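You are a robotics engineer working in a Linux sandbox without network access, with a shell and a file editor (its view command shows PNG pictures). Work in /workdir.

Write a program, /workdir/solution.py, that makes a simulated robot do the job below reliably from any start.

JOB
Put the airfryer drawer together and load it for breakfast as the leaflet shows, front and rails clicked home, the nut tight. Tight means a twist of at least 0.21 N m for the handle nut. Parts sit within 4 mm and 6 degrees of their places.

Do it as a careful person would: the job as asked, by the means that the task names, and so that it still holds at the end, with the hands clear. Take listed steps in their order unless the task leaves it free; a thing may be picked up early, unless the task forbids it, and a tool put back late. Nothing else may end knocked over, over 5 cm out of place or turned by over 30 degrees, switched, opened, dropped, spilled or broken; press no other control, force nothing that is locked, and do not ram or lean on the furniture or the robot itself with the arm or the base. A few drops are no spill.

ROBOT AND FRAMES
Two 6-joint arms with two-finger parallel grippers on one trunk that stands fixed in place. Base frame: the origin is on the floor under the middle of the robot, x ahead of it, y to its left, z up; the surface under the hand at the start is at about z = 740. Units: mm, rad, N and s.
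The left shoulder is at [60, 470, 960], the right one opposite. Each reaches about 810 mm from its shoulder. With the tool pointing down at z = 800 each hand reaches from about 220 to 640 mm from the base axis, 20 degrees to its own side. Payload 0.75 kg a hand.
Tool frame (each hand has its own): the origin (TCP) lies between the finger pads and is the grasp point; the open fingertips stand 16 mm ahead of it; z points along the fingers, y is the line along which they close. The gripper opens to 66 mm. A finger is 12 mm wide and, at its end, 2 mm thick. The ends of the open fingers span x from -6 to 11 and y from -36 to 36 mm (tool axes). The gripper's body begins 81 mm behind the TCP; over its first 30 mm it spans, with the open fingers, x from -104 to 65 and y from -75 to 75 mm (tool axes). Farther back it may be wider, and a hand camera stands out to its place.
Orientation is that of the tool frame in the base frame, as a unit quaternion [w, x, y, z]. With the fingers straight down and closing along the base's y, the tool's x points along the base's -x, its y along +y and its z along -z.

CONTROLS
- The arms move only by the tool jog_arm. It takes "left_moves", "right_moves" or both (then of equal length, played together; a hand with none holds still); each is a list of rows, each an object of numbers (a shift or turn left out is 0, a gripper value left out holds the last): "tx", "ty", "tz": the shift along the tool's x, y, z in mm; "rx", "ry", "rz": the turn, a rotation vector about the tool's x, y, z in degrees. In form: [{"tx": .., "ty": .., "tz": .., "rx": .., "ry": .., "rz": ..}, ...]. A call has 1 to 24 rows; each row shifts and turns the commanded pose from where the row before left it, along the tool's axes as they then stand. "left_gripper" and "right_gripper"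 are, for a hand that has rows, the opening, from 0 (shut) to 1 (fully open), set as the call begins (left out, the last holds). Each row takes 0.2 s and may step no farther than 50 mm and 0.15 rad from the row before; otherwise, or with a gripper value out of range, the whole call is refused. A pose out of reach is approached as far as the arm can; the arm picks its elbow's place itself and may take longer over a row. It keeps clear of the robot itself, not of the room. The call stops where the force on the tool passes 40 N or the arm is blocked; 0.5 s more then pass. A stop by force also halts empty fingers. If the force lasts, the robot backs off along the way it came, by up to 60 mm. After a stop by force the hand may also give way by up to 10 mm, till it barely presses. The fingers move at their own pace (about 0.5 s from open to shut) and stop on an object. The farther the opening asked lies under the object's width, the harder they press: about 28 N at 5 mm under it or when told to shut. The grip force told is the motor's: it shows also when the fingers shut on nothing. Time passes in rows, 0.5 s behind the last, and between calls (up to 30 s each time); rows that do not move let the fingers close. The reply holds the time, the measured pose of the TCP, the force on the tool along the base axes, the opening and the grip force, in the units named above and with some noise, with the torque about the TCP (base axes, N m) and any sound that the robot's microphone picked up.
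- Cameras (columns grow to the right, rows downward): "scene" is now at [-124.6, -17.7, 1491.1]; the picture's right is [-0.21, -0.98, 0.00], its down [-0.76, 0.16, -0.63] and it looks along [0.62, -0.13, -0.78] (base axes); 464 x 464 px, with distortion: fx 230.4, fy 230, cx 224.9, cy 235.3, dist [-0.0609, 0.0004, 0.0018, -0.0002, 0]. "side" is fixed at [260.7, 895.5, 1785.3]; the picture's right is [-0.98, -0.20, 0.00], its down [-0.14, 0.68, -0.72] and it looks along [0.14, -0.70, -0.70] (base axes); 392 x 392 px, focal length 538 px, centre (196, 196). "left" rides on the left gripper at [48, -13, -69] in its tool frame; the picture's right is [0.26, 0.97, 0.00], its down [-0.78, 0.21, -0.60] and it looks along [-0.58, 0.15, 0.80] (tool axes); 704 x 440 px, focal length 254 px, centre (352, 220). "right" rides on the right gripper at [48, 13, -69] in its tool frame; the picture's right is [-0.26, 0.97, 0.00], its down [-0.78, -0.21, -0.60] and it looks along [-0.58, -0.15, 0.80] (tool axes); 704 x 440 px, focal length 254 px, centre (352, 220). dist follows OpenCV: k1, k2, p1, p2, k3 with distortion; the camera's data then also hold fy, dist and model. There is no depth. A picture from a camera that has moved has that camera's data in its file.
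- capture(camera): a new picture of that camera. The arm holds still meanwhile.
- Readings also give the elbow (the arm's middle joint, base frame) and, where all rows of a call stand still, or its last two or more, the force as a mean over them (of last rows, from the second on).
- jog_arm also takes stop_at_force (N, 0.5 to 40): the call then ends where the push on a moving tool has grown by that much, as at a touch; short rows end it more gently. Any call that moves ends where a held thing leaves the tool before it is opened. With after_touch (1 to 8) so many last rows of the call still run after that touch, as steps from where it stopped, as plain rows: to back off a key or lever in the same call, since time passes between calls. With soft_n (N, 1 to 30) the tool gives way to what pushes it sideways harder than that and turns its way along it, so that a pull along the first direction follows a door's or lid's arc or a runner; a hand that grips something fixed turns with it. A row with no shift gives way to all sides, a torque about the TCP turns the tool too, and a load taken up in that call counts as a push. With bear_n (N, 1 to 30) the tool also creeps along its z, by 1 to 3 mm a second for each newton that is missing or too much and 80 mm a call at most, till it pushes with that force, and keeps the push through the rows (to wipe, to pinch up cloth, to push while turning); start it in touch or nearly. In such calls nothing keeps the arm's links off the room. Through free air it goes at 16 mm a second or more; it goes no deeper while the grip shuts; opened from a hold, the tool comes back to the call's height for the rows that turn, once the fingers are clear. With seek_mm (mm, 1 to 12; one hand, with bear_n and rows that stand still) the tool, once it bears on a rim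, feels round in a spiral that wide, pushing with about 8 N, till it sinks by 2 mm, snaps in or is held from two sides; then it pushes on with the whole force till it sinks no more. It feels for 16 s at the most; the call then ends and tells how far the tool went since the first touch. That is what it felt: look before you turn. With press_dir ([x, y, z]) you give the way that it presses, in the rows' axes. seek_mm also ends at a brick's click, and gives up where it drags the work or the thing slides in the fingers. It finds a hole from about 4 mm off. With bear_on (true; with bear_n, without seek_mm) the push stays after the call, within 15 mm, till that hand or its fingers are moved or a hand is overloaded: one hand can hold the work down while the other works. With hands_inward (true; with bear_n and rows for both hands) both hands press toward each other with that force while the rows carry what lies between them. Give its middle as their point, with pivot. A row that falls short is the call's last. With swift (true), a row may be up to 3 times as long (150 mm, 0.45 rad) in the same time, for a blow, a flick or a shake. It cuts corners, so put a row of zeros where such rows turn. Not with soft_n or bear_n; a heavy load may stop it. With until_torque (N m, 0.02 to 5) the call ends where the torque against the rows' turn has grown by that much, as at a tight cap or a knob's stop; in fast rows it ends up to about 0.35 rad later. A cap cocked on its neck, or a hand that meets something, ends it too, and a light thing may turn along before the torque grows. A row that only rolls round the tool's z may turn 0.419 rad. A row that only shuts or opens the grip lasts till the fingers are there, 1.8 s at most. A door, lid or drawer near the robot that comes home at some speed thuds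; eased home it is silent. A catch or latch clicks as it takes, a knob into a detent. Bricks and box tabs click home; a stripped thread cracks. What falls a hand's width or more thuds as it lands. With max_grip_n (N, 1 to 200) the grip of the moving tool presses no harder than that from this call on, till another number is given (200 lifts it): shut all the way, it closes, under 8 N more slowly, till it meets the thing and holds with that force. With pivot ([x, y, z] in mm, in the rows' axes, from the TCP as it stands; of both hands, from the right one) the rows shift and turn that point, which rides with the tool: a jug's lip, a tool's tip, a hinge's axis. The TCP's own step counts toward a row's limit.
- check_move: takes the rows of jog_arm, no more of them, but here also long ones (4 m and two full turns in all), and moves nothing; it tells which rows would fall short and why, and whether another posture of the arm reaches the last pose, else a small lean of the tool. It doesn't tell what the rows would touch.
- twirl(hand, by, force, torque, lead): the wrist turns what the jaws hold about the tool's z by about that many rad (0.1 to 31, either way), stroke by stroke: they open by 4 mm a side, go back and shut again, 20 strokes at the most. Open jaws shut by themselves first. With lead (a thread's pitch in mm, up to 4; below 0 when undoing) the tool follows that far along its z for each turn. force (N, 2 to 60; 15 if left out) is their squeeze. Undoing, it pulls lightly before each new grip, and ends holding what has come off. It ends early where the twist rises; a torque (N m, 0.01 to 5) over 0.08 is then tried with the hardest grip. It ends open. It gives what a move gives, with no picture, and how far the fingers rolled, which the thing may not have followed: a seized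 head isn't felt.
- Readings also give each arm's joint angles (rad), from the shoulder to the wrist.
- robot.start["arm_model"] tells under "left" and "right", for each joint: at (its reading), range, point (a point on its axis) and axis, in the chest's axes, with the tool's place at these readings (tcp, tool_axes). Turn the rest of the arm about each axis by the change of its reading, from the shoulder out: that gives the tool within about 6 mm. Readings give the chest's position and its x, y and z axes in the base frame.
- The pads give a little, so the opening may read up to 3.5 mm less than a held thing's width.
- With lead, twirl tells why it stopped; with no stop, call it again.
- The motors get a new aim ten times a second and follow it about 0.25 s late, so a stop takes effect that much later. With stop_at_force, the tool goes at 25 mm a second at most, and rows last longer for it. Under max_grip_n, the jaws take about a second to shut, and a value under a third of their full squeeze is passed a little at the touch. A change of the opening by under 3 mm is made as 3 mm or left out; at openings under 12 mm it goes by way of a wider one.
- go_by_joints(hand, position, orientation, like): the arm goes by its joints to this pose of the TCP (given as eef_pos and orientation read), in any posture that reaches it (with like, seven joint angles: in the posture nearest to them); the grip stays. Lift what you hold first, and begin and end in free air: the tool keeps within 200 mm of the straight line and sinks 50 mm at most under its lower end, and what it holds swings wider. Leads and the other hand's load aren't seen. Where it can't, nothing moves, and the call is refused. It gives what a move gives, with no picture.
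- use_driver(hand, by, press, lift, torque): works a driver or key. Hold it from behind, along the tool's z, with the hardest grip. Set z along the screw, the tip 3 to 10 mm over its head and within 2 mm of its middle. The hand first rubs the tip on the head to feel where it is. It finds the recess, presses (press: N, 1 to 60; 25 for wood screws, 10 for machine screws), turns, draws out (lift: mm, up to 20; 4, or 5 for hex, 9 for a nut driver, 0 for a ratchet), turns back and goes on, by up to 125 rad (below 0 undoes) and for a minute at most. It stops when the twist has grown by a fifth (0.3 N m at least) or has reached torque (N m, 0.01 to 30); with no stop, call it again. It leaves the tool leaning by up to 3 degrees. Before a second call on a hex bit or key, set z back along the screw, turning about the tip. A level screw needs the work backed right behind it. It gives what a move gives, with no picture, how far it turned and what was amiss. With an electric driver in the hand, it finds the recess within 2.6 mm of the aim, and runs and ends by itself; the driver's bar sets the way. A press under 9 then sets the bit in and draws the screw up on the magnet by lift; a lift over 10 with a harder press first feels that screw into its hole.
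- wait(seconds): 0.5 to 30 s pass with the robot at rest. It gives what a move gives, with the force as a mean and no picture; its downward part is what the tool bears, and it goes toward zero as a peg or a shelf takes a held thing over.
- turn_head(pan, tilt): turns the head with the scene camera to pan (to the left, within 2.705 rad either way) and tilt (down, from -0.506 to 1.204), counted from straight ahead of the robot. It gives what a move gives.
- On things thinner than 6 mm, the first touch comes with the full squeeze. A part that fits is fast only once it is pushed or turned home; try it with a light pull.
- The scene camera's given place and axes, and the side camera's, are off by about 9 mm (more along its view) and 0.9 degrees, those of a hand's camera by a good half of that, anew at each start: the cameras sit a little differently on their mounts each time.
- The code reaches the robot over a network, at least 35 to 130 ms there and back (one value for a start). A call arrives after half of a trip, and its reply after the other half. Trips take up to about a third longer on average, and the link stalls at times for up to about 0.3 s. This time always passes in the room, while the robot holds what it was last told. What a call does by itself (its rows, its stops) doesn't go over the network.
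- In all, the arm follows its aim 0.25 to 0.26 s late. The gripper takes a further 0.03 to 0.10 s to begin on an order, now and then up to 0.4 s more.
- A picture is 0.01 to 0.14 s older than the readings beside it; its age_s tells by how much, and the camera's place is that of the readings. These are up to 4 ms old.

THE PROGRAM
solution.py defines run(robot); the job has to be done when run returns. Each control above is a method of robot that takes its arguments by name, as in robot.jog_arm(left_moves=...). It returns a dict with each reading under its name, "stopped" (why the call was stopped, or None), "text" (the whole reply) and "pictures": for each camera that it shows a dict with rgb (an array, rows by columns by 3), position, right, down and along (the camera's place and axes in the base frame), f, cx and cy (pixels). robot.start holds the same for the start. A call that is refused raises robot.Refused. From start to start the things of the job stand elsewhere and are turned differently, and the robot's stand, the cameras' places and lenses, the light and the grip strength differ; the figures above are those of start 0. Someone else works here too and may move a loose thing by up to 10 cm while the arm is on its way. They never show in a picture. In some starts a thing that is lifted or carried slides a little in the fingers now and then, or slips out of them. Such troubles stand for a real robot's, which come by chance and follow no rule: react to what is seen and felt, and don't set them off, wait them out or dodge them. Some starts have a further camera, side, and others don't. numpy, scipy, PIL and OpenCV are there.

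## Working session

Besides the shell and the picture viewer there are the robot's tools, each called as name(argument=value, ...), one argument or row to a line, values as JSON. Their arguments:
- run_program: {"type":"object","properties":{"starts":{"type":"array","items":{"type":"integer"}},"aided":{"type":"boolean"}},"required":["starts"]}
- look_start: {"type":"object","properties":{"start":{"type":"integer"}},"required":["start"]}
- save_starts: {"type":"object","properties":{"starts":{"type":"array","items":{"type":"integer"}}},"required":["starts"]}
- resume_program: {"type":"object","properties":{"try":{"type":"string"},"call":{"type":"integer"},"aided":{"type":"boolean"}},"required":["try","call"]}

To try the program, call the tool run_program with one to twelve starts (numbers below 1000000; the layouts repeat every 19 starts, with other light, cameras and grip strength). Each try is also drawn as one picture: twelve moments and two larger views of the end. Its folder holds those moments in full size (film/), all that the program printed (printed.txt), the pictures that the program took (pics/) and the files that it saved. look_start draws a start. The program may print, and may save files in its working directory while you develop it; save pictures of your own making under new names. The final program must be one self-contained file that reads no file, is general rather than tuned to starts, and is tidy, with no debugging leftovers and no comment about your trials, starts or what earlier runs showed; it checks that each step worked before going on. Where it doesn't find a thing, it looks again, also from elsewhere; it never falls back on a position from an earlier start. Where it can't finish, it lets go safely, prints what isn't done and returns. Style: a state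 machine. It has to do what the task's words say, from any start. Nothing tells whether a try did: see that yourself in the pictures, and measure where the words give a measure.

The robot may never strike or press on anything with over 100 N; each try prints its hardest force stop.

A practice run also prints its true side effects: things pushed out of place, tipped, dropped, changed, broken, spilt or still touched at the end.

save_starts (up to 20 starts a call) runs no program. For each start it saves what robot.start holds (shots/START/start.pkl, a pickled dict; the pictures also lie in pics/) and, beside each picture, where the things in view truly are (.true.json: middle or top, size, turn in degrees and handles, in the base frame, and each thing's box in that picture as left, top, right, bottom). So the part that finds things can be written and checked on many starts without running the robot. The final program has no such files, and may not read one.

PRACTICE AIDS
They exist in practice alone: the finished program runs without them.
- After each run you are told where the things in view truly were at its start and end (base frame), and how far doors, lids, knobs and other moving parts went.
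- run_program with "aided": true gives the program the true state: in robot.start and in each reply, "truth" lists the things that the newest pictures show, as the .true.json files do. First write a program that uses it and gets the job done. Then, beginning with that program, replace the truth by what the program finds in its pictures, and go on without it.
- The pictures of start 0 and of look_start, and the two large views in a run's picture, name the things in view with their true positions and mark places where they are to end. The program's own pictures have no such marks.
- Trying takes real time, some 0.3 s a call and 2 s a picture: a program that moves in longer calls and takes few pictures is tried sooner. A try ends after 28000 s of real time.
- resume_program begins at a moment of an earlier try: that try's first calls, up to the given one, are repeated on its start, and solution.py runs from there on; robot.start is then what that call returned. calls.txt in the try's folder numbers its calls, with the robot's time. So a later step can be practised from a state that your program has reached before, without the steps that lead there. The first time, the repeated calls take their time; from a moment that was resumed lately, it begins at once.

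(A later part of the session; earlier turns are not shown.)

View /workdir/view/s.png

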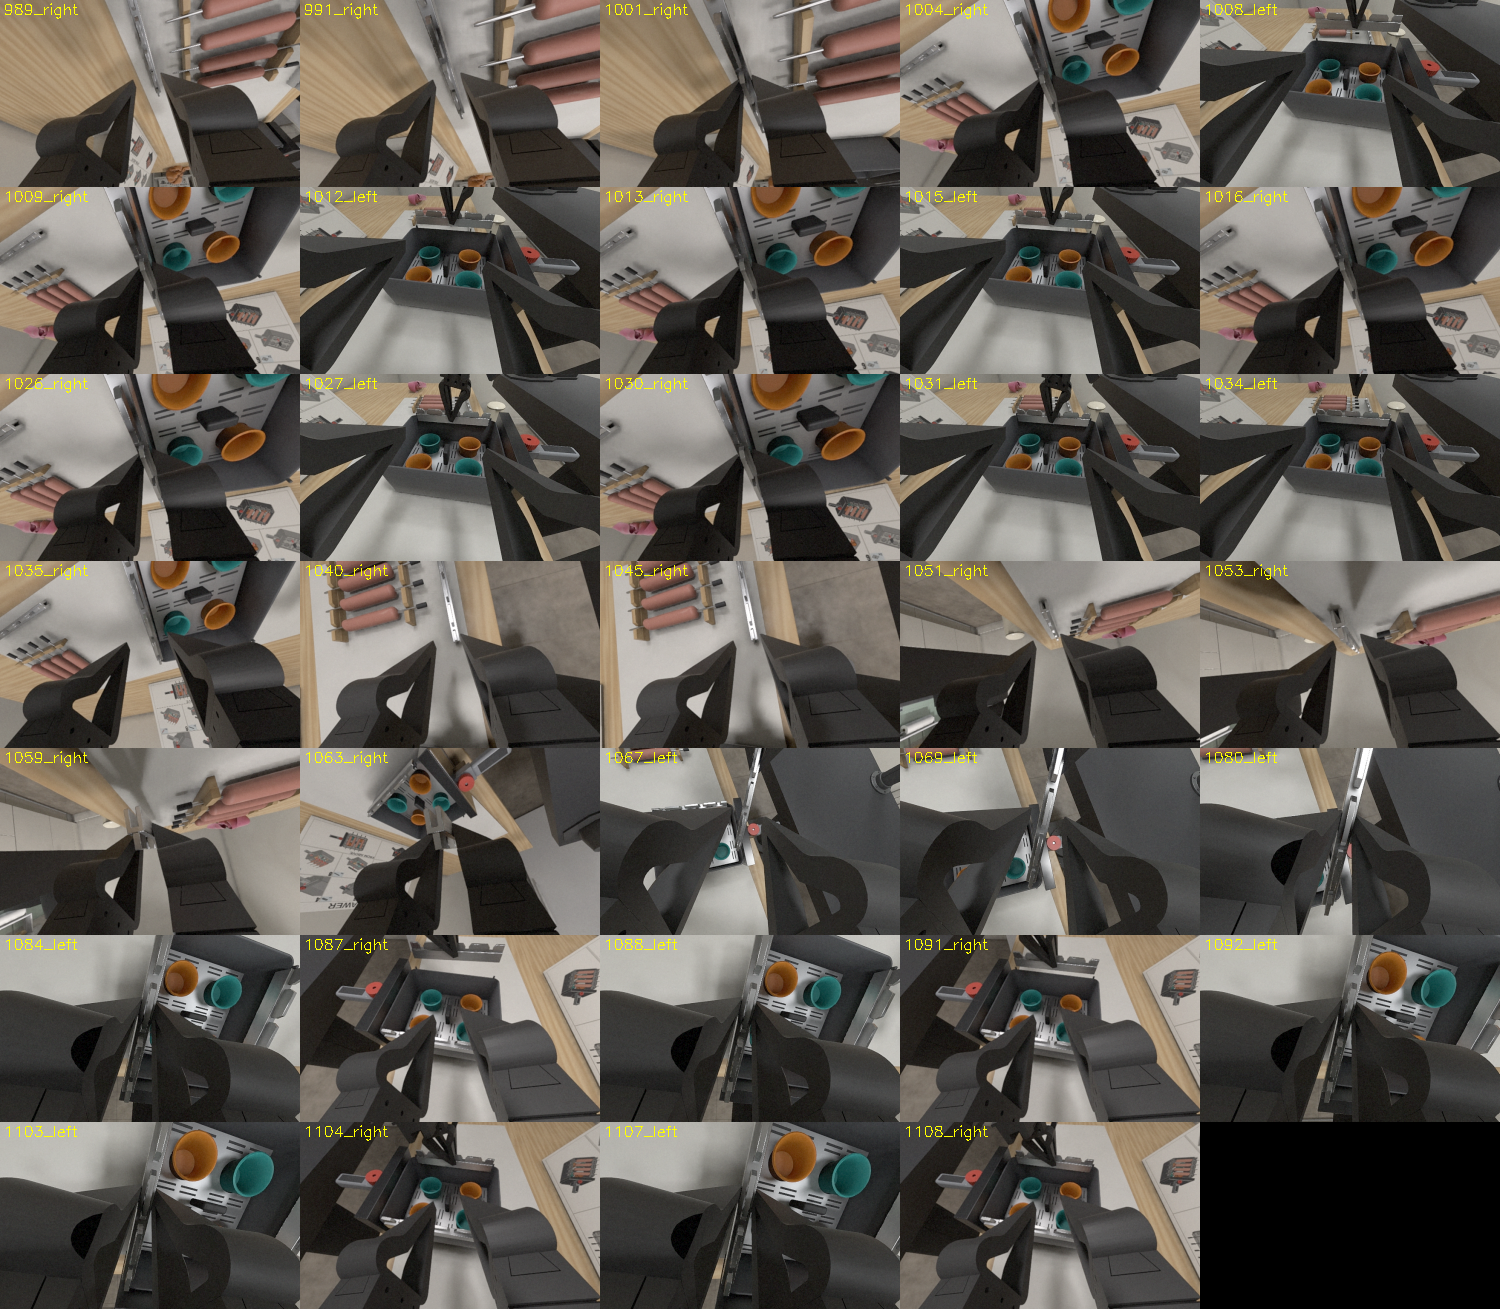

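```bash
cd /workdir; ls; wc -l src/*.py solution.py; diff -r src /tmp/src_067; ls dev
```

```text
dev
pics
runs
shots
solution.py
src
start0
view
   104 src/a_geom.py
   153 src/b_shape.py
   144 src/c_parts.py
   196 src/d_arm.py
   221 src/e_world.py
   222 src/f_sight.py
   126 src/g_world.py
   346 src/h_find.py
   159 src/i_move.py
    70 src/j_grasp.py
   414 src/k_plan.py
   397 src/l_hands.py
   506 src/m_job.py
  3066 solution.py
  6124 total
diff -r src/e_world.py /tmp/src_067/e_world.py
167c167
<         self.seated = self.fast = self.doubted = self.slid = False
---
>         self.seated = self.fast = self.doubted = False
diff -r src/k_plan.py /tmp/src_067/k_plan.py
133c133
<     if part.kind.passable and not (part.slid and part.carried) and (plan is None or plan.cost > REGRASP + 1):
---
>     if part.kind.passable and (plan is None or plan.cost > REGRASP + 1):
diff -r src/l_hands.py /tmp/src_067/l_hands.py
3,4c3
< STANDOFF, SHUT, ROCK = 85., 1., 2.2
< NUT_SWING, NUT_OPENING, NUT_TIGHT, NUT_LIMIT, HANDLE_LEAD = 14 * DEG, 36., .24, .34, 1 * DEG
---
> STANDOFF, ROCK, NUT_SWING, NUT_OPENING, NUT_TIGHT, NUT_LIMIT, HANDLE_LEAD = 85., 2.2, 14 * DEG, 36., .24, .34, 1 * DEG
88c87
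<         return max(SHUT, grasp.width - 5) < self.arm.width < grasp.width + 3
---
>         return max(1., grasp.width - 5) < self.arm.width < grasp.width + 3
100c99
<         if self.arm.width < SHUT:
---
>         if not self.pinches(hand.grasp) or share < .3:
104,106d102
<         if not (part.slid or (self.pinches(hand.grasp) and share > .3)):
<             part.slid = True
<             raise Trouble(f'the {part.name} has slid in the fingers')
142,143c138
<         hand.held, hand.grasp = part, grasp
<         part.seated = part.fast = part.slid = False
---
>         hand.held, hand.grasp, part.seated, part.fast = part, grasp, False, False
156,157c151,154
<         if stopped and or_leave and self.arm.width > SHUT:
<             self.leave()
---
>         if stopped and or_leave and self.pinches(self.hand.grasp):
>             self.feel_down()
>             self.arm.grip(self.hand.grasp.release)
>             self.lose_hold()
291,296d287
< 
<     def leave(self):
<         """Lets go of a part that isn't well in hand, once it rests on something; it has to be looked for then."""
<         self.feel_down()
<         self.arm.grip(self.hand.grasp.release)
<         self.lose_hold()
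diff -r src/m_job.py /tmp/src_067/m_job.py
147c147
<         """Plans anew for a part that is still held after some trouble; if it keeps missing or has slid, it is taken afresh."""
---
>         """Plans anew for a part that is still held after some trouble; if it keeps missing, it is taken afresh."""
149c149
<         fitting = self.arranged and part is self.next_part() and part.misses < MOST_MISSES and not part.slid
---
>         fitting = self.arranged and part is self.next_part() and part.misses < MOST_MISSES
245,247d244
<         if part.slid:
<             worker.leave()
<             return self.recover
461,462c458
<         """Gets the hands clear of whatever they were at; a part that is still held stays so, unless it binds
<         or has slid right over where it lay."""
---
>         """Gets the hands clear of whatever they were at; a part that is still held stays so, unless it binds."""
468,469c464,465
<             hand, part = worker.hand, worker.hand.held
<             if part is self.world.pan:
---
>             hand = worker.hand
>             if hand.held is self.world.pan:
471,472c467,468
<                 part.doubted = True
<             elif part:
---
>                 self.world.pan.doubted = True
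>             elif hand.held:
474c470
<                 if self.world.binds(part):
---
>                 if self.world.binds(hand.held):
476,478d471
<                 if part.slid and np.hypot(*(part.T - part.came_from)[:2, 3]) < 20:
<                     worker.leave()
<                     return self.recover
__pycache__
bears.py
build.py
clicks.py
col.py
crop.py
det0.py
det1.py
drags.py
e1.py
ed.py
ends.py
ex.py
f.sh
falls.py
fin0.py
fin1.pkl
fin1.py
fit0.pkl
fit0.py
fit1.pkl
fit1.py
gauge0.py
kin0.py
kin1.py
kin2.py
kin3.py
lay.py
leaf.py
lib.py
lint.py
mix.py
mkstate.py
nutlog.py
ov0.py
pall.sh
pend.py
pics.py
plan0.py
plates.py
plot.py
prel.py
ptrack.py
resid.py
resid2.py
resume.txt
rl.py
seeks.py
servo0.py
servo1.py
servo2.py
servo3.py
shapes0.py
sheet.py
show.py
slips.py
stat0.py
stiff.py
stop.txt
stop0.txt
t_body.py
t_collect.py
t_front.py
t_handle.py
t_log.py
t_nut.py
t_nut2.py
t_pan.py
t_servo.py
t_stair.py
tmp.py
tmp2.py
tr.sh
views.py
why.py
```

```bash
cd /workdir; cat src/l_hands.py
```

```text
# ---------------------------------------------------------------- taking parts and setting them down

STANDOFF, SHUT, ROCK = 85., 1., 2.2
NUT_SWING, NUT_OPENING, NUT_TIGHT, NUT_LIMIT, HANDLE_LEAD = 14 * DEG, 36., .24, .34, 1 * DEG


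class Worker(Mover):
    """A hand that takes parts and sets them down, watching them through its camera."""

    def __init__(self, world, hand):
        super().__init__(world, hand)
        self.mate, self.picture, self.seen, self.watching, self.frictions = None, None, {}, False, []

    # looking

    def look(self, thorough=False):
        """Takes a picture and fits all things to it; a loose part that doesn't show where it should is doubted.
        A thorough look first tries whether the pan, or the other hand's load, fits better a little way off."""
        world = self.world
        self.picture = world.take(self.hand)
        self.seen = track(world, self.picture)
        if thorough:
            regain(world, self.picture, self.mate.hand, spread(6., 1.), .72)
            regain(world, self.picture, world.pan, spread((6., 6., 1.), (.2, .2, 2.)), .7)
            self.seen = track(world, self.picture)
        for part in world.parts:
            sightings = [sighting for thing, sighting in self.seen.items() if thing is part or thing.rides_on(part)]
            amount = sum(sighting.amount for sighting in sightings)
            if part.parent is None and amount > 20:
                part.doubted = sum(each.share * each.amount for each in sightings) < (FAIR if part.doubted else .3) * amount

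    def look_both(self):
        if self.mate.watching:
            self.mate.look(thorough=True)
        self.look(thorough=True)

    def look_into_pan(self, doubt):
        """Looks from above, where the pan shows all round, at a plate that may lie so far off."""
        world = self.world
        self.face(world.pan.middle, 300)
        for thing in (world.pan, world.plate):
            thing.loosen(doubt * spread((1., 1., 0), (0, 0, .5)))
        self.look(thorough=True)

    def share(self, thing):
        return self.seen[thing].share if thing in self.seen else 0.

    def spot(self, part):
        """Makes sure of a part before the hand; a loose one may have been moved."""
        world = self.world
        self.look()
        if part.parent:
            sure = regain(world, self.picture, part, spread(4., 3.)) > .45
        else:
            take_white(world, self.picture)
            sure = find(world, self.picture, part, part.middle, 120, max(FAIR, self.share(part) + .02)) or self.share(part) > .5
        part.doubted = not sure
        if not sure:
            raise Trouble(f'the {part.name} is not where it was')
        if not part.carried:
            weigh_ends(world, self.picture, part)

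    def watch(self, part, base):
        self.watching = super().watch(part, base)

    # going about

    def go_aside(self):
        self.watching = False
        return super().go_aside()

    def park(self):
        """Goes aside; if the other hand is in the way, that goes first."""
        if not (self.go_aside() or (self.mate.go_aside() and self.go_aside())):
            raise Trouble(f'the {self.arm.side} hand has no free way aside')

    def travel(self, T):
        """Goes through free air to a pose, by way of its place at the side if need be."""
        if not self.reach_one([self.joints(T)]):
            self.park()
            if not self.reach_one([self.joints(T)]):
                self.hand.shunned.append(T)
                raise Trouble(f'the {self.arm.side} hand has no free way')

    # holding

    def pinches(self, grasp):
        return max(SHUT, grasp.width - 5) < self.arm.width < grasp.width + 3

    def check_hold(self, doubt=1.):
        """Makes sure that the part is still in the fingers, and sees how it sits there."""
        hand, part = self.hand, self.hand.held
        lever, before = part.local[:3, 3] - PAD, self.share(part)
        part.loosen(doubt * hand.grasp.play((1., .3, 1.), (2., 3., 1.), lever))
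        hand.catch_up(.15)
        self.look()
        share = self.share(part)
        if share < max(.62, before - .05):
            share = regain(self.world, self.picture, part, hand.grasp.play((4., .4, 7.), (4., 10., 2.), lever))
        if self.arm.width < SHUT:
            self.lose_hold()
            raise Trouble(f'the {part.name} has left the fingers')
        part.turn_like(hand.T @ inv(hand.grasp.T))
        if not (part.slid or (self.pinches(hand.grasp) and share > .3)):
            part.slid = True
            raise Trouble(f'the {part.name} has slid in the fingers')

    def lose_hold(self):
        part = self.hand.held
        part.put(part.T, spread(4., 4.))
        part.found, part.votes, self.hand.held, self.hand.grasp = False, 0., None, None

    def approach(self, part, grasp, start):
        """Goes before a part that was at start, and tells whether it still is."""
        self.arm.grip(grasp.opening)
        self.travel(backed(start @ grasp.take, STANDOFF))
        self.spot(part)
        part.turn_like(start)
        return apart(part.T, start) < 12

    def close_on(self, part, grasp):
        hand = self.hand
        self.advance(backed(part.T @ grasp.take, 25), 10.)
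        self.look()
        if part in self.seen and self.share(part) < .3:
            part.doubted = True
            raise Trouble(f'the {part.name} is no longer before the fingers')
        self.come_to(backed(part.T @ grasp.take, 20), 1.)
        self.advance(part.T @ grasp.take, 5.)
        if not self.come_to(part.T @ grasp.take, 1.2, 2):
            raise Trouble(f'the fingers are held up beside the {part.name}')
        self.arm.grip(0, grasp.squeeze)
        if not self.pinches(grasp):
            self.arm.grip(grasp.opening)
            part.doubted = True
            raise Trouble(f'the fingers did not get the {part.name}')
        if part.parent is None:
            part.came_from = at_rest(self.world, part)
        local = inv(hand.T) @ part.T
        point, R = apply(local, grasp.point) * [1, 0, 1], rot(np.cross(local[:3, :3] @ grasp.T[:3, 1], EY)) @ local[:3, :3]
        part.put(pose(point - R @ grasp.point, R), grasp.play((1.5, .4, 1.5), (2., 3., 1.), -R @ grasp.point), hand)
        hand.held, hand.grasp = part, grasp
        part.seated = part.fast = part.slid = False

    def advance(self, goal, step, settle=True):
        stopped = self.glide(goal, step, settle)
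        if stopped:
            raise Trouble(f'the {self.arm.side} hand was stopped: {stopped}')

    def rise(self, or_leave=False):
        """Lifts the held part off what it lies on, or out of its seat. If it doesn't come, it may be left there."""
        part, start = self.hand.held, self.hand.T
        over_seat = part.seat.offset(part)[:3, 3]
        height = max(30., part.seat.entry + 15 - over_seat[2]) if np.linalg.norm(over_seat[:2]) < 30 else 30.
        stopped = self.glide(lifted(start, height), 6.)
        if stopped and or_leave and self.arm.width > SHUT:
            self.leave()
            self.world.pan.doubted = True
        if stopped:
            raise Trouble(f'the {self.arm.side} hand was stopped in lifting: {stopped}')
        self.check_hold()

    def drag(self, poses):
        """Slides the held pan through poses in short steps, and leaves off if it strays from them."""
        world, pan = self.world, self.hand.held
        way = [at_rest(world, pan), *poses]
        steps = [blend(A, B, share) for A, B in zip(way, way[1:]) for share in np.linspace(0, 1, int(apart(A, B) / 21) + 2)[1:]]
        for k, T in enumerate(steps + steps[-1:] * 3):
            self.advance(self.towing(T), 7., settle=False)
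            lever = pan.local[:3, 3] - PAD
            swivel = np.c_[hinged(spread(1., 1.), lever), hinged(5 * DEG, lever)[:, 3:] @ self.hand.T[2, :3]]
            pan.loosen(swivel)
            self.look()
            regain(world, self.picture, pan, swivel, .7)
            off = apart(at_rest(world, pan), T)
            if off > 24 or (off < 4 and k + 1 >= len(steps)):
                break

    def towing(self, T):
        """The tool's pose that takes the held pan to T. It swivels in the fingers, so they turn ahead by as much if they can."""
        hand, grasp = self.hand, self.hand.grasp
        swivel = rotvec(hand.T[:3, :3] @ (at_rest(self.world, hand.held) @ grasp.T)[:3, :3].T)[2]
        tools = np.array([lifted(T @ pose(grasp.point, rz(turn)) @ pose(-grasp.point) @ grasp.T, 1.)
                          for turn in np.linspace(np.clip(swivel, -22 * DEG, 22 * DEG), 0, 5)])
        return tools[np.argmax(np.isfinite(strain(hand, tools)))]

    def tool_for(self, T):
        return T @ inv(self.hand.held.local)

    def reaches_seat(self):
        """Whether the arm can bring the part to its seat as it now sits in the fingers."""
        seat = self.hand.held.seat
        tools = [self.tool_for(lifted(seat.T, height)) for height in (0, seat.entry + 5)]
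        return all(self.arm.reaches(T, self.hand.joints_for(T)) for T in tools)

    def carry(self, T):
        self.travel(self.tool_for(T))
        self.check_hold(.4)

    def line_up(self, target, within=1.2, tries=3):
        """Brings the held part to a pose that is told anew after each look; tells how far off it stays, its height counting less."""
        part = self.hand.held
        for _ in range(tries):
            free = self.come_to(self.tool_for(target()), .9 * within, 3)
            if self.mate.watching:
                self.mate.look()
            self.check_hold(.15)
            off = apart(lifted(part.T, .7 * (target()[2, 3] - part.T[2, 3])), target())
            if off < within or not free:
                break
        return off if free else np.inf

    def lower(self, T):
        self.advance(self.tool_for(T), 3., settle=False)

    def sink(self):
        """Lowers the held part into its seat in short steps, until it stays behind. Once it is in, it draws a loose base along.
        The front isn't borne on yet, as it would click between two calls, unheard."""
        part = self.hand.held
        seat, bias = part.seat, self.arm.bias.copy()
        for height in np.arange(seat.height(part) - 3, -1 if part is self.world.front else -7, -3):
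            self.lower(lifted(seat.T if height > seat.entry - 7 else seat.goal, height))
            behind = seat.height(part) - height
            if behind < 1.5:
                bias = self.arm.bias.copy()
            elif behind > 3.5:
                break
        self.arm.bias = bias
        self.touched(.5)

    def seek(self, force, width):
        self.arm.bear(force, -UP, [{'tz': 0}] * 8, seek_mm=width)
        self.touched(1.)

    def press(self, force):
        """Presses straight down, and rocks the held part a little so that it doesn't bind."""
        rocking = [{'ty': ROCK * way} for way in (0, 0, 0, 0, 0, 1, 1, 0, -1, -1, -1, -1, 0, 1, 1, 0)]
        self.arm.bear(force, unit(self.arm.give(-UP) * [.6, .6, 1]), rocking)
        self.touched(1.)

    def perched(self):
        """If the held part is a rail with one end up on a lug of the pan, toward which end it slopes down; else 0."""
        part = self.hand.held
        offset = part.seat.offset(part)
        slope = rotvec(offset[:3, :3])[1] / DEG
        return np.sign(slope) * (part in self.world.rails and offset[2, 3] > 2 and abs(slope) > .7)

    def edge_over(self):
        """Takes the weight off a perched rail, and slides it until its low end bears against the other lug."""
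        rail, way, bias = self.hand.held, self.perched(), self.arm.bias.copy()
        offset = rail.seat.offset(rail)
        steps = [pose((along, 0, 3.), offset[:3, :3]) for along in np.linspace(offset[0, 3], 6 * way, 4)]
        for step in steps + [pose((5 * way, 0, 1.)), pose((4 * way, 0, -1.))]:
            self.lower(rail.seat.T @ step)
            self.arm.bias = bias.copy()
        self.touched(1.)

    def holds_fast(self):
        """Pulls lightly at the held part, tells whether the pan comes along, and goes down again."""
        world, part, start, bias = self.world, self.hand.held, self.hand.T, self.arm.bias.copy()
        self.mate.watch(part, world.pan)
        self.look_both()
        self.glide(lifted(start, 15), 4.)
        self.arm.bias = bias.copy()
        watcher = self.mate if self.mate.watching else self
        regain(world, world.take(watcher.hand), world.pan, spread((3., 3., 7.), (2.5, 2.5, 1.)))
        fast = abs(part.seat.height(part)) < 5.5
        self.glide(start, 4.)
        self.arm.bias = bias
        world.pan.put(at_rest(world, world.pan), resting_doubt(world, world.pan, world.pan.T))
        self.look_both()
        return fast

    def touched(self, share):
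        """The held part has borne on its base, which may have given way; looks how they stand now."""
        world, base = self.world, self.hand.held.seat.base
        world.pan.loosen(share * spread((3., 3., 0), (0, 0, 1.5)))
        if base is world.plate:
            base.loosen(spread((2., 2., 0), (0, 0, 1.)))
            for mould in world.moulds:
                if mould.parent is base:
                    mould.loosen(spread((.7, .7, 0), 0))
        self.check_hold()
        if self.mate.watching:
            self.mate.look(thorough=True)

    def feel_down(self):
        """Lowers the held part until it meets something."""
        part = self.hand.held
        self.glide(lifted(self.hand.T, TABLE_TOP - apply(part.T, part.shape.all)[:, 2].min()), 4., False, stop_at_force=8.)

    def leave(self):
        """Lets go of a part that isn't well in hand, once it rests on something; it has to be looked for then."""
        self.feel_down()
        self.arm.grip(self.hand.grasp.release)
        self.lose_hold()

    def let_go(self):
        """Opens the fingers as far as they have room, and tells where the part was then. If they meet something, they ease off."""
        world, hand, grasp, part = self.world, self.hand, self.hand.grasp, self.hand.held
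        T, width = part.T, max(grasp.release, self.arm.width)
        near = world.obstacles(but=[hand]) + [(part.shape, T)] * (not grasp.inside)
        while width + 3 <= min(OPEN, grasp.width + (18 if grasp.inside else 30)) and all(
                world.clear(hand_bodies(backed(hand.T, way), width + 3), near, 2.5) for way in (0, 25, 50)):
            width += 3
        self.arm.grip(width)
        if self.arm.width < width - 3:
            self.arm.grip(max(self.arm.width - 4, grasp.width + 3))
        hand.held = hand.grasp = None
        hand.catch_up(.1)
        return T

    def put_down(self):
        """Leaves the held part standing where it is. The front tips easily, so it is let go by steps."""
        part = self.hand.held
        for spare in (4, 8, 12) if part is self.world.front else ():
            self.arm.grip(self.hand.grasp.width + spare)
        self.let_go()
        T = at_rest(self.world, part)
        part.put(T, resting_doubt(self.world, part, T))
        self.withdraw()

    def withdraw(self, way=60.):
        """Draws the fingers back; if they catch, it shuts them a little for that."""
        goal = backed(self.hand.T, way)
        if 'force' in (self.glide(goal, 10.) or ''):
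            self.world.pan.doubted = True
            self.arm.grip(self.arm.width - 4)
            self.advance(goal, 5.)

    def poke(self, front, poke):
        """Pushes along a front that lies on its face, or presses down its foot until it falls back to lean on its boss."""
        self.advance(backed(poking(front.T, poke)[0], 20), 10.)
        self.look()
        self.arm.grip(0, 10.)
        self.come_to(backed(poking(front.T, poke)[0], 12), 1.)
        front.doubted, front.detours = True, front.detours + 1
        for T in poking(front.T, poke):
            self.advance(T, 4., settle=False)
        self.advance(lifted(self.hand.T, 90), 10.)

    # turning the nut

    def centre_on_nut(self, way):
        """Looks at the nut, and puts the open fingers about it for a stroke."""
        world = self.world
        world.pan.loosen(spread((1.5, 1.5, .1), (.1, .1, .7)))
        world.nut.loosen(spread((.15, .15, .7), .3))
        world.handle.loosen(spread((.1, .1, .4), (.4, .8, 1.5)))
        self.look()
        if self.share(world.nut) < .55 and regain(world, self.picture, world.nut, spread((1.5, 1.5, 3.), 1.)) < .3:
            raise Trouble('the nut is not between the fingers')
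        self.come_to(self.nut_grip(way), 1.)

    def nut_grip(self, way):
        nut = self.world.nut
        return nut_grips(pose(nut.T[:3, 3], nut.seat.T[:3, :3]))[way] @ pose(R=rz(-NUT_SWING))

    def stroke(self, way, firm):
        """Turns the nut by one short stroke, and tells the twist that it bore. A light stroke slips on a nut that is down."""
        arm, swing = self.arm, 2 * NUT_SWING
        stopped = arm.roll(0, 200., 4, swing, 10, until_torque=NUT_LIMIT) if firm else arm.roll(0, 15., 5, swing, 2)
        if stopped:
            arm.grip(NUT_OPENING)
            self.centre_on_nut(way)
            return NUT_LIMIT * ('torque' in stopped)
        twist = arm.twist
        if arm.roll(NUT_OPENING, 200., 2, -swing, 2):
            raise Trouble('the fingers caught beside the nut')
        self.frictions.append(-arm.twist)
        return twist - np.mean(self.frictions)

    def stroke_back(self):
        for width, swing in ((NUT_OPENING, 2 * NUT_SWING), (0, -2 * NUT_SWING), (NUT_OPENING, 0)):
            if self.arm.roll(width, 200., 4, swing, 4):
                raise Trouble('the fingers caught in undoing the nut')

    def draw_straight(self, grasp):
        """Shuts the fingers about the end of the handle where that should be, a little ahead as the nut will take it along."""
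        world, handle = self.world, self.world.handle

        def turn():
            return handle.T @ pose(R=rz(HANDLE_LEAD - yaw_of(handle.local))) @ inv(handle.T)

        self.advance(backed(turn() @ handle.T @ grasp.T, 20), 10.)
        self.advance(turn() @ handle.T @ grasp.T, 5.)
        self.come_to(turn() @ handle.T @ grasp.T, 1.)
        self.arm.grip(0, 10.)
        for _ in range(3):
            world.pan.loosen(spread((1.5, 1.5, .1), (.1, .1, .7)))
            handle.loosen(spread((.7, .7, .4), (.8, .8, 3.)))
            self.look(thorough=True)
            if abs(HANDLE_LEAD - yaw_of(handle.local)) < 1.3 * DEG:
                break
            self.come_to(turn() @ self.hand.T, .8, 2)
        self.arm.grip(grasp.opening)
        self.withdraw()
```

```bash
cd /workdir; sed -n 1,270p src/m_job.py
```

```text
# ---------------------------------------------------------------- the job

SURVEY = ((130, -10, 460), (330, -20, 340), (90, -90, 330), (90, 90, 360))
MOST_STEPS, MOST_TROUBLES, MOST_SEARCHES, MOST_MISSES, MOST_PECKS, MOST_DRAGS = 900, 50, 6, 2, 4, 8
MOST_STROKES, MOST_STRAIGHTENINGS, MOST_DEAD_ENDS = 180, 2, 7


class Job:
    """The job as a state machine: each state is a method that does one step, checks it, and names the next."""

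    def __init__(self, robot):
        self.world = World(robot)
        left, right = (Worker(self.world, hand) for hand in self.world.hands.values())
        left.mate, right.mate = right, left
        self.workers = {left.hand: left, right.hand: right}
        self.state, self.plan, self.way, self.fixed, self.arranged = self.get_ready, None, None, [self.world.board], False
        self.active, self.nut_way, self.twists, self.reluctance = None, 0, [], FIRST_DRAG
        self.steps = self.troubles = self.surveys = self.drags = self.pecks = self.strokes = self.straightenings = self.inspections = 0

    def step(self):
        """Whatever goes wrong in a step, the hands get clear and the job is taken up anew."""
        self.steps += 1
        try:
            self.state = self.state()
        except Exception as trouble:
            self.troubles += 1
            print(f'{self.state.__name__}: {trouble}')
            self.state = self.recover
        if self.state and (self.steps > MOST_STEPS or self.troubles > MOST_TROUBLES):
            self.state = self.finish

    @property
    def holder(self):
        return next((worker for worker in self.workers.values() if worker.hand.held), None)

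    def nearest(self, place):
        """The hands that hold nothing, the one nearer to a place first."""
        free = [worker for worker in self.workers.values() if not worker.hand.held]
        return sorted(free, key=lambda worker: np.linalg.norm(worker.arm.shoulder - place))

    def loose_parts(self):
        return [part for part in self.world.parts if part.parent is None]

    # finding the parts

    def get_ready(self):
        """Takes the hands aside, and lets each camera learn its place from the fingers."""
        world = self.world
        try_seats(world)
        for worker in self.workers.values():
            worker.park()
        for hand in world.hands.values():
            for width, fitter, subject in ((30., acquire, world), (OPEN, fit, world.known)):
                hand.arm.grip(width)
                fitter(subject, world.take(hand), {hand: finger_edges(hand.arm.width, hand.camera.local[:3, 3])})
        picture = world.take()
        find_board(world, picture)
        take_stock(world, picture, [world.pan, world.front, world.nut, *world.moulds, *world.spits])
        return self.survey

    def survey(self):
        """Each hand looks over its half of the board, from other places each time."""
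        world = self.world
        scatter, self.surveys = min(90., 45. * self.surveys), self.surveys + 1
        for worker in self.nearest(CENTRE):
            worker.mate.park()
            for x, y, distance in SURVEY:
                B, (dx, dy) = world.board.T, world.rng.uniform(-scatter, scatter, 2)
                if worker.face(apply(B, (worker.arm.sign * x + dx, y + dy, 10)), distance, (90, 78, 66, 54), B[:3, 0]):
                    take_stock(world, world.take(worker.hand), self.loose_parts())
        return self.find_ledge if world.pan.found else self.decide

    def find_ledge(self):
        """Looks down beside the ends of the pan until it is plain which of them has the ledge."""
        world = self.world
        for end in (150, -150, 200, -200):
            if world.pan.votes >= 2:
                break
            place = apply(world.pan.T, (end, 0, 10))
            worker = self.nearest(place)[0]
            worker.mate.park()
            if worker.face(place, 300):
                take_stock(world, world.take(worker.hand), [])
        return self.decide

    def search(self):
        """Looks for a part where it was last, with one hand and then the other, and else all over the board."""
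        world, part = self.world, self.wanted()
        part.searches += 1
        workers = self.nearest(part.middle)
        if part.best is None or part.searches > len(workers):
            part.found = part.doubted = False
            return self.survey
        worker, place = workers[part.searches - 1], np.r_[part.middle[:2], BOARD_TOP + 20]
        worker.mate.park()
        if worker.face(place, 240 + part.shape.radius, (90, 78, 66, 54)):
            worker.look()
            take_white(world, worker.picture)
            part.doubted = False
            share = worker.share(part)
            part.found = bool(find(world, worker.picture, part, place, 220, max(FAIR, share + .02))) or share > FAIR
            if not part.found and part.seat and np.linalg.norm((place - part.seat.T[:3, 3])[:2]) < 100:
                try_poses(world, worker.picture, part, [part.seat.T], doubt=lambda *_: spread(3., 2.), parent=part.seat.base, plain=.3)
        return self.decide

    def wanted(self):
        """A part that has to be looked for: one that isn't needed yet is sought less long."""
        for part in self.world.parts:
            if part.found and not part.doubted:
                part.searches = 0
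            elif part.searches < (MOST_SEARCHES if part in (self.world.pan, self.next_part()) else 3):
                return part
        return None

    def next_part(self):
        return next((part for part in self.world.leaflet if not part.seated), None)

    # choosing the next step

    def decide(self):
        world, part, self.active = self.world, self.next_part(), None
        if self.wanted():
            return self.search
        if not world.pan.found:
            return self.finish
        if self.holder:
            return self.think_again
        if not self.arranged:
            return self.arrange
        if world.nut.seated and not world.nut_tight and self.strokes < MOST_STROKES:
            return self.reach_nut
        if part is None:
            return self.inspect
        if not part.found:
            return self.finish
        self.plan = plan_fitting(world, part) or plan_making_room(world, part)
        if self.plan is None:
            if part.stuck >= MOST_DEAD_ENDS:
                return self.finish
            self.arranged, part.stuck = False, part.stuck + 1
            for other in self.loose_parts():
                other.doubted = other.found and np.linalg.norm(other.middle - part.middle) < 130
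            raise Trouble(f'there is no way to put the {part.name} in')
        return self.fetch

    def think_again(self):
        """Plans anew for a part that is still held after some trouble; if it keeps missing or has slid, it is taken afresh."""
        world, part = self.world, self.holder.hand.held
        fitting = self.arranged and part is self.next_part() and part.misses < MOST_MISSES and not part.slid
        self.plan = plan_fitting(world, part) if fitting else None
        self.plan = self.plan or plan_clearing(world, part, [world.pan.T] if self.arranged else self.way)
        if self.plan is None:
            raise Trouble(f'there is no place for the {part.name}')
        return self.deliver

    def arrange(self):
        """Clears the way of the pan, and drags it to where both hands can work in it. A part that it hems in is freed first."""
        world = self.world
        stuck = [part for part in self.loose_parts() if part.found and part.stuck == 1]
        hemmed = [part for part in stuck if hems_in(world.pan.T, part) and self.drags < MOST_DRAGS]
        self.way, blockers = plan_drag(world, self.fixed, self.reluctance, *hemmed[:1])
        self.reluctance = FIRST_DRAG
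        blockers += [part for part in stuck if not hemmed and hems_in(self.way[-1], part)]
        if blockers:
            plans = (plan_clearing(world, part, self.way) for part in blockers if part.detours < 3)
            self.plan = next(filter(None, plans), None)
            if self.plan:
                return self.fetch
            blockers[0].stuck += 1
            if blockers[0].stuck > 1:
                self.fixed.append(blockers[0])
            return self.arrange
        if len(self.way) > 1 and self.drags < MOST_DRAGS:
            return self.drag
        if hemmed:
            hemmed[0].stuck += 1
            return self.arrange
        self.arranged, self.fixed = True, [world.board]
        world.share_out()
        return self.decide

    def drag(self):
        pan = self.world.pan
        hand, grasp, poses = plan_pull(self.world, self.way)
        worker = self.active = self.workers[hand]
        worker.mate.park()
        self.drags += 1
        if worker.approach(pan, grasp, pan.T) and not self.wanted():
            worker.close_on(pan, grasp)
            worker.drag(poses)
            worker.put_down()
            pan.doubted = True
        return self.decide

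    # taking a part to its place

    def fetch(self):
        plan, worker = self.plan, self.workers[self.plan.hand]
        worker.mate.park()
        if not worker.approach(plan.part, plan.grasp, plan.start):
            return self.decide
        self.active = worker
        part, seat = plan.part, plan.part.seat
        if plan.grasp in ROCKS + SHOVES:
            worker.poke(part, plan.grasp)
            return self.decide
        nearly_home = plan.final and not plan.second and (
            self.world.binds(part) or (part.parent and apart(part.T, seat.T) < 12 and seat.height(part) < 4.5))
        worker.close_on(part, plan.grasp)
        if nearly_home and seat.push:
            worker.mate.watch(part, seat.base)
            worker.look_both()
            return self.push_home
        if nearly_home and not seat.feel:
            part.shifts, self.pecks = part.shifts + 1, 0
            return self.set_right
        worker.rise()
        return self.deliver

    def deliver(self):
        self.active = self.holder
        return self.hand_over if self.plan.second else self.fit_in if self.plan.final else self.set_down

    def hand_over(self):
        plan, giver = self.plan, self.holder
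        taker = giver.mate
        taker.park()
        giver.carry(plan.meeting)
        self.active = taker
        taker.approach(plan.part, plan.second, plan.part.T)
        taker.close_on(plan.part, plan.second)
        giver.arm.grip(giver.hand.grasp.opening)
        giver.hand.held = giver.hand.grasp = plan.second = None
        plan.hand = taker.hand
        giver.withdraw(45.)
        giver.park()
        taker.check_hold()
        return self.deliver

    def set_down(self):
        """The front is top-heavy toward its boss, so it is set down leaning a little the other way."""
        worker, part = self.holder, self.plan.part
        target = self.plan.target @ pose(R=ry(-2 * DEG * (part is self.world.front)))
        worker.carry(lifted(target, 25))
        if part.slid:
            worker.leave()
            return self.recover
        worker.line_up(lambda: lifted(target, 10), 3., 2)
        worker.lower(lifted(target, -1.5))
        worker.put_down()
        part.detours, part.misses, part.stuck = part.detours + 1, 0, 0
        worker.spot(part)
        return self.decide

    def fit_in(self):
        """Brings the held part over its seat, with the other hand's camera on it where its own doesn't show enough."""
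        world, worker, part = self.world, self.holder, self.plan.part
        seat = part.seat
        part.misses += 1
        if worker.reaches_seat():
            worker.carry(seat.T @ seat.waiting)
        if not worker.reaches_seat():
            part.misses = MOST_MISSES
            raise Trouble(f'the seat is out of reach as the {part.name} is held')
        if part is world.front or vagueness(world, worker.picture, part, seat.base) > seat.play + .1:
            worker.mate.watch(part, seat.base)
            worker.look_both()
        if world.pan.doubted:
            raise Trouble('the pan is not where it was')
        self.pecks = 0
```

```bash
cd /workdir; sed -n 270,510p src/m_job.py
```

```text
        self.pecks = 0
        return self.insert

    def insert(self):
        """Lines the part up and lowers it into its seat. If it is held up, it tries again, and at last feels for the way in."""
        worker, part = self.holder, self.plan.part
        seat = part.seat
        self.pecks += 1
        for height in np.arange(seat.entry + 5, 20, -25) if seat.entry > 40 else (seat.entry + 5,):
            if worker.line_up(lambda: lifted(seat.T, height), seat.play) > 4 and seat.height(part) > seat.caught:
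                raise Trouble(f'the {part.name} does not come into line with its seat')
        worker.sink()
        if seat.height(part) > seat.caught and seat.feel and self.pecks > 1:
            worker.seek(10. if seat.push else 6., seat.feel)
        if seat.has_caught(part):
            return self.push_home if seat.push else self.set_right if seat.base is self.world.pan else self.release
        if self.pecks >= MOST_PECKS:
            raise Trouble(f'the {part.name} does not find the way into its seat')
        worker.advance(lifted(worker.hand.T, seat.entry + 4 - seat.height(part)), 4.)
        return self.insert

    def push_home(self):
        """Presses the part until it clicks. If it doesn't, it is let go to right itself, and taken anew for a harder push:
        a rail by its comb, as the fingers would slide on its sides. At last a light pull tells whether it is fast all the same."""
        world, worker, part = self.world, self.holder, self.plan.part
        bears, front = worker.hand.grasp.bears, part is world.front
        for harder in (6., 9., 11.) if bears else (3. * min(2, part.pushes) * front,):
            for _ in range(2 - bears):
                if not world.rig.clicked and worker.perched():
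                    worker.edge_over()
            if not world.rig.clicked:
                worker.press(part.seat.push + harder)
        part.pushes += 1
        part.fast = world.rig.clicked or ((part.pushes > 2 if front else bears) and worker.holds_fast())
        if not (part.fast or front):
            if bears or worker.perched():
                raise Trouble(f'the {part.name} did not click home')
            part.seat.costs = part.seat.costs + [8 * (not grasp.bears) for grasp in GRASPS['rail']]
        return self.release

    def set_right(self):
        """Takes up the play that the plate and the spits have in their seats; the more tries, the more of it is granted.
        A hand that holds the plate sees too little of the pan, so it goes by its readings."""
        worker, part = self.holder, self.plan.part
        seat = part.seat
        if np.hypot(*seat.offset(part)[:2, 3]) < 1.2 + .2 * self.pecks or self.pecks > MOST_PECKS:
            return self.release
        self.pecks += 1
        if part is self.world.plate:
            worker.come_to(worker.tool_for(lifted(seat.T, seat.height(part) + .5)), .7)
        else:
            worker.line_up(lambda: lifted(seat.T, 2.), 1., 2)
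            worker.sink()
        return self.set_right

    def release(self):
        worker, part = self.holder, self.plan.part
        seat, rig, T = part.seat, self.world.rig, worker.let_go()
        part.fast, rig.clicked = part.fast or (rig.clicked and seat.push > 0), False
        local = seat.local if part.fast or part is self.world.front else inv(seat.base.T) @ T
        sigma = spread(.3, .3) if part.fast else spread(1.5, 2.)
        if seat.base is self.world.front:
            local[:2, 3], sigma[:2] = seat.local[:2, 3], .5
        part.put(local, sigma, seat.base)
        worker.withdraw()
        return self.check

    def check(self):
        """Sees whether the part sits in its place, now that the hand is off it."""
        world, worker, part = self.world, self.workers[self.plan.hand], self.plan.part
        if part in world.moulds:
            world.plate.loosen(spread((1., 1., 0), (0, 0, .5)))
        worker.look_both()
        if worker.share(part) < .5:
            worker.spot(part)
        if part is world.plate:
            return self.gauge
        part.seated = self.sits(part)
        if not part.seated:
            raise Trouble(f'the {part.name} does not sit in its place')
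        if part in world.moulds and all(mould.seated for mould in world.moulds):
            world.plate.shifts = 0
            return self.gauge
        return self.decide

    def gauge(self):
        """Tells from above whether the plate lies in the middle of the pan, and again once the moulds may have shifted it."""
        world, worker = self.world, self.nearest(self.world.pan.middle)[0]
        world.plate.seated = False
        worker.mate.park()
        worker.look_into_pan(3.)
        world.plate.seated = self.sits(world.plate)
        return self.decide

    def sits(self, part):
        """The handle droops until its nut is tight, and the nut begins above its place. The plate counts with its moulds."""
        world = self.world
        if part.seat.push:
            return part.fast
        part.turn_like(part.seat.T)
        shift = part.middle - apply(part.seat.T, part.kind.middle)
        turn = np.linalg.norm(rotvec(part.seat.offset(part)[:3, :3])) / DEG
        if part in (world.handle, world.nut):
            return np.linalg.norm(shift) < 8 and turn < 12
        riders = [mould.middle - mould.seat.goal[:3, 3] for mould in world.moulds if mould.parent is part and mould.seated]
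        limit = min(3.8, 2.2 + .4 * part.shifts + 1.6 * part.seated)
        return max(np.hypot(*each[:2]) for each in [shift] + riders) < limit and abs(shift[2]) < 4.5 and turn < 5

    # the nut

    def reach_nut(self):
        """Puts the fingers of the hand that is best placed about the nut."""
        grips = nut_grips(self.world.nut.seat.T)
        options = [(cost, worker, way) for hand, worker in self.workers.items() for way, cost in enumerate(strain(hand, grips))]
        _, worker, way = min(options, key=lambda option: option[0])
        self.active, self.nut_way, self.twists = worker, way, []
        worker.mate.park()
        worker.arm.grip(NUT_OPENING)
        worker.travel(backed(worker.nut_grip(way), 45))
        worker.look()
        worker.come_to(backed(worker.nut_grip(way), 25), 1.)
        worker.advance(worker.nut_grip(way), 5.)
        return self.run_down

    def run_down(self):
        """Runs the nut down with light strokes; a firm one after every few tells whether it is down."""
        worker, way, nut = self.active, self.nut_way, self.world.nut
        worker.centre_on_nut(way)
        twists = [worker.stroke(way, firm) for firm in (False, False, False, False, True)]
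        self.strokes += len(twists)
        down = nut.seat.height(nut) < -2.5 and (twists[-1] > .15 or np.median(twists) > .1)
        if down and self.handle_askew(3.8 * DEG):
            return self.slacken
        return self.pull_up if down or self.strokes > MOST_STROKES - 40 else self.run_down

    def handle_askew(self, limit):
        return abs(yaw_of(self.world.handle.local)) > limit and self.straightenings < MOST_STRAIGHTENINGS

    def slacken(self):
        """Frees a handle that the nut has dragged askew."""
        self.straightenings += 1
        for _ in range(3):
            self.active.centre_on_nut(self.nut_way)
            self.active.stroke_back()
        self.active.withdraw()
        return self.straighten

    def straighten(self):
        handle = self.world.handle
        options = [(cost + grasp.cost, worker, grasp) for hand, worker in self.workers.items()
                   for cost, grasp in zip(takes(self.world, handle, hand)[0], GRASPS['handle']) if grasp in HANDLE_END]
        cost, worker, grasp = min(options, key=lambda option: option[0])
        if np.isfinite(cost):
            self.active = worker
            worker.mate.park()
            worker.approach(handle, grasp, handle.T)
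            worker.draw_straight(grasp)
        return self.decide

    def pull_up(self):
        """Goes on with firm strokes until the nut has borne its twist in a row of them."""
        worker, world = self.active, self.world
        worker.centre_on_nut(self.nut_way)
        if self.handle_askew(4.3 * DEG):
            return self.slacken
        self.twists.append(worker.stroke(self.nut_way, True))
        self.strokes += 1
        world.nut_tight = len(self.twists) >= 14 and np.median(self.twists[-7:]) > NUT_TIGHT
        if not world.nut_tight and self.strokes < MOST_STROKES:
            return self.pull_up
        worker.withdraw()
        self.arranged, self.reluctance = False, SECOND_DRAG - 2
        return self.decide

    # the end, and trouble

    def inspect(self):
        """Looks over the loaded drawer from above, and takes up again what doesn't sit in its place."""
        world, worker = self.world, self.nearest(self.world.pan.middle)[0]
        worker.mate.park()
        self.inspections += 1
        for spit in world.spits:
            spit.loosen(spread((1., 3., .5), .5))
        worker.look_into_pan(1.)
        for part in (world.plate, *world.moulds, *world.spits):
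            if part in worker.seen and worker.seen[part].amount > 25:
                part.doubted = worker.share(part) < .4
                part.seated = self.sits(part) and not part.doubted
        return self.decide if self.next_part() and self.inspections < 4 else self.finish

    def recover(self):
        """Gets the hands clear of whatever they were at; a part that is still held stays so, unless it binds
        or has slid right over where it lay."""
        for worker in self.workers.values():
            if worker is self.active or (self.active and worker.watching):
                worker.hand.shunned.append(worker.hand.T)
        self.active = None
        for worker in self.workers.values():
            hand, part = worker.hand, worker.hand.held
            if part is self.world.pan:
                worker.put_down()
                part.doubted = True
            elif part:
                worker.check_hold()
                if self.world.binds(part):
                    return self.release
                if part.slid and np.hypot(*(part.T - part.came_from)[:2, 3]) < 20:
                    worker.leave()
                    return self.recover
                worker.rise(or_leave=True)
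            elif not self.world.clear(hand.bodies(), self.world.obstacles(but=[hand]), 25):
                worker.withdraw(50.)
        return self.decide

    def finish(self):
        """Sets down what is still held, takes the hands clear, and tells what isn't done."""
        world = self.world
        for worker in self.workers.values():
            if worker.hand.held:
                    self.plan = plan_clearing(world, worker.hand.held, [world.pan.T])
                    if self.plan and not self.plan.second:
                        self.set_down()
                if worker.hand.held:
                    worker.feel_down()
                    worker.put_down()
                worker.park()
        left = [part.name for part in world.leaflet if not part.seated] + ['tightening the nut'] * (not world.nut_tight)
        print('Not done: ' + ', '.join(left) if left else 'The drawer is put together and loaded.')
        return None


def run(robot):
    job = Job(robot)
    while job.state:
        job.step()
```

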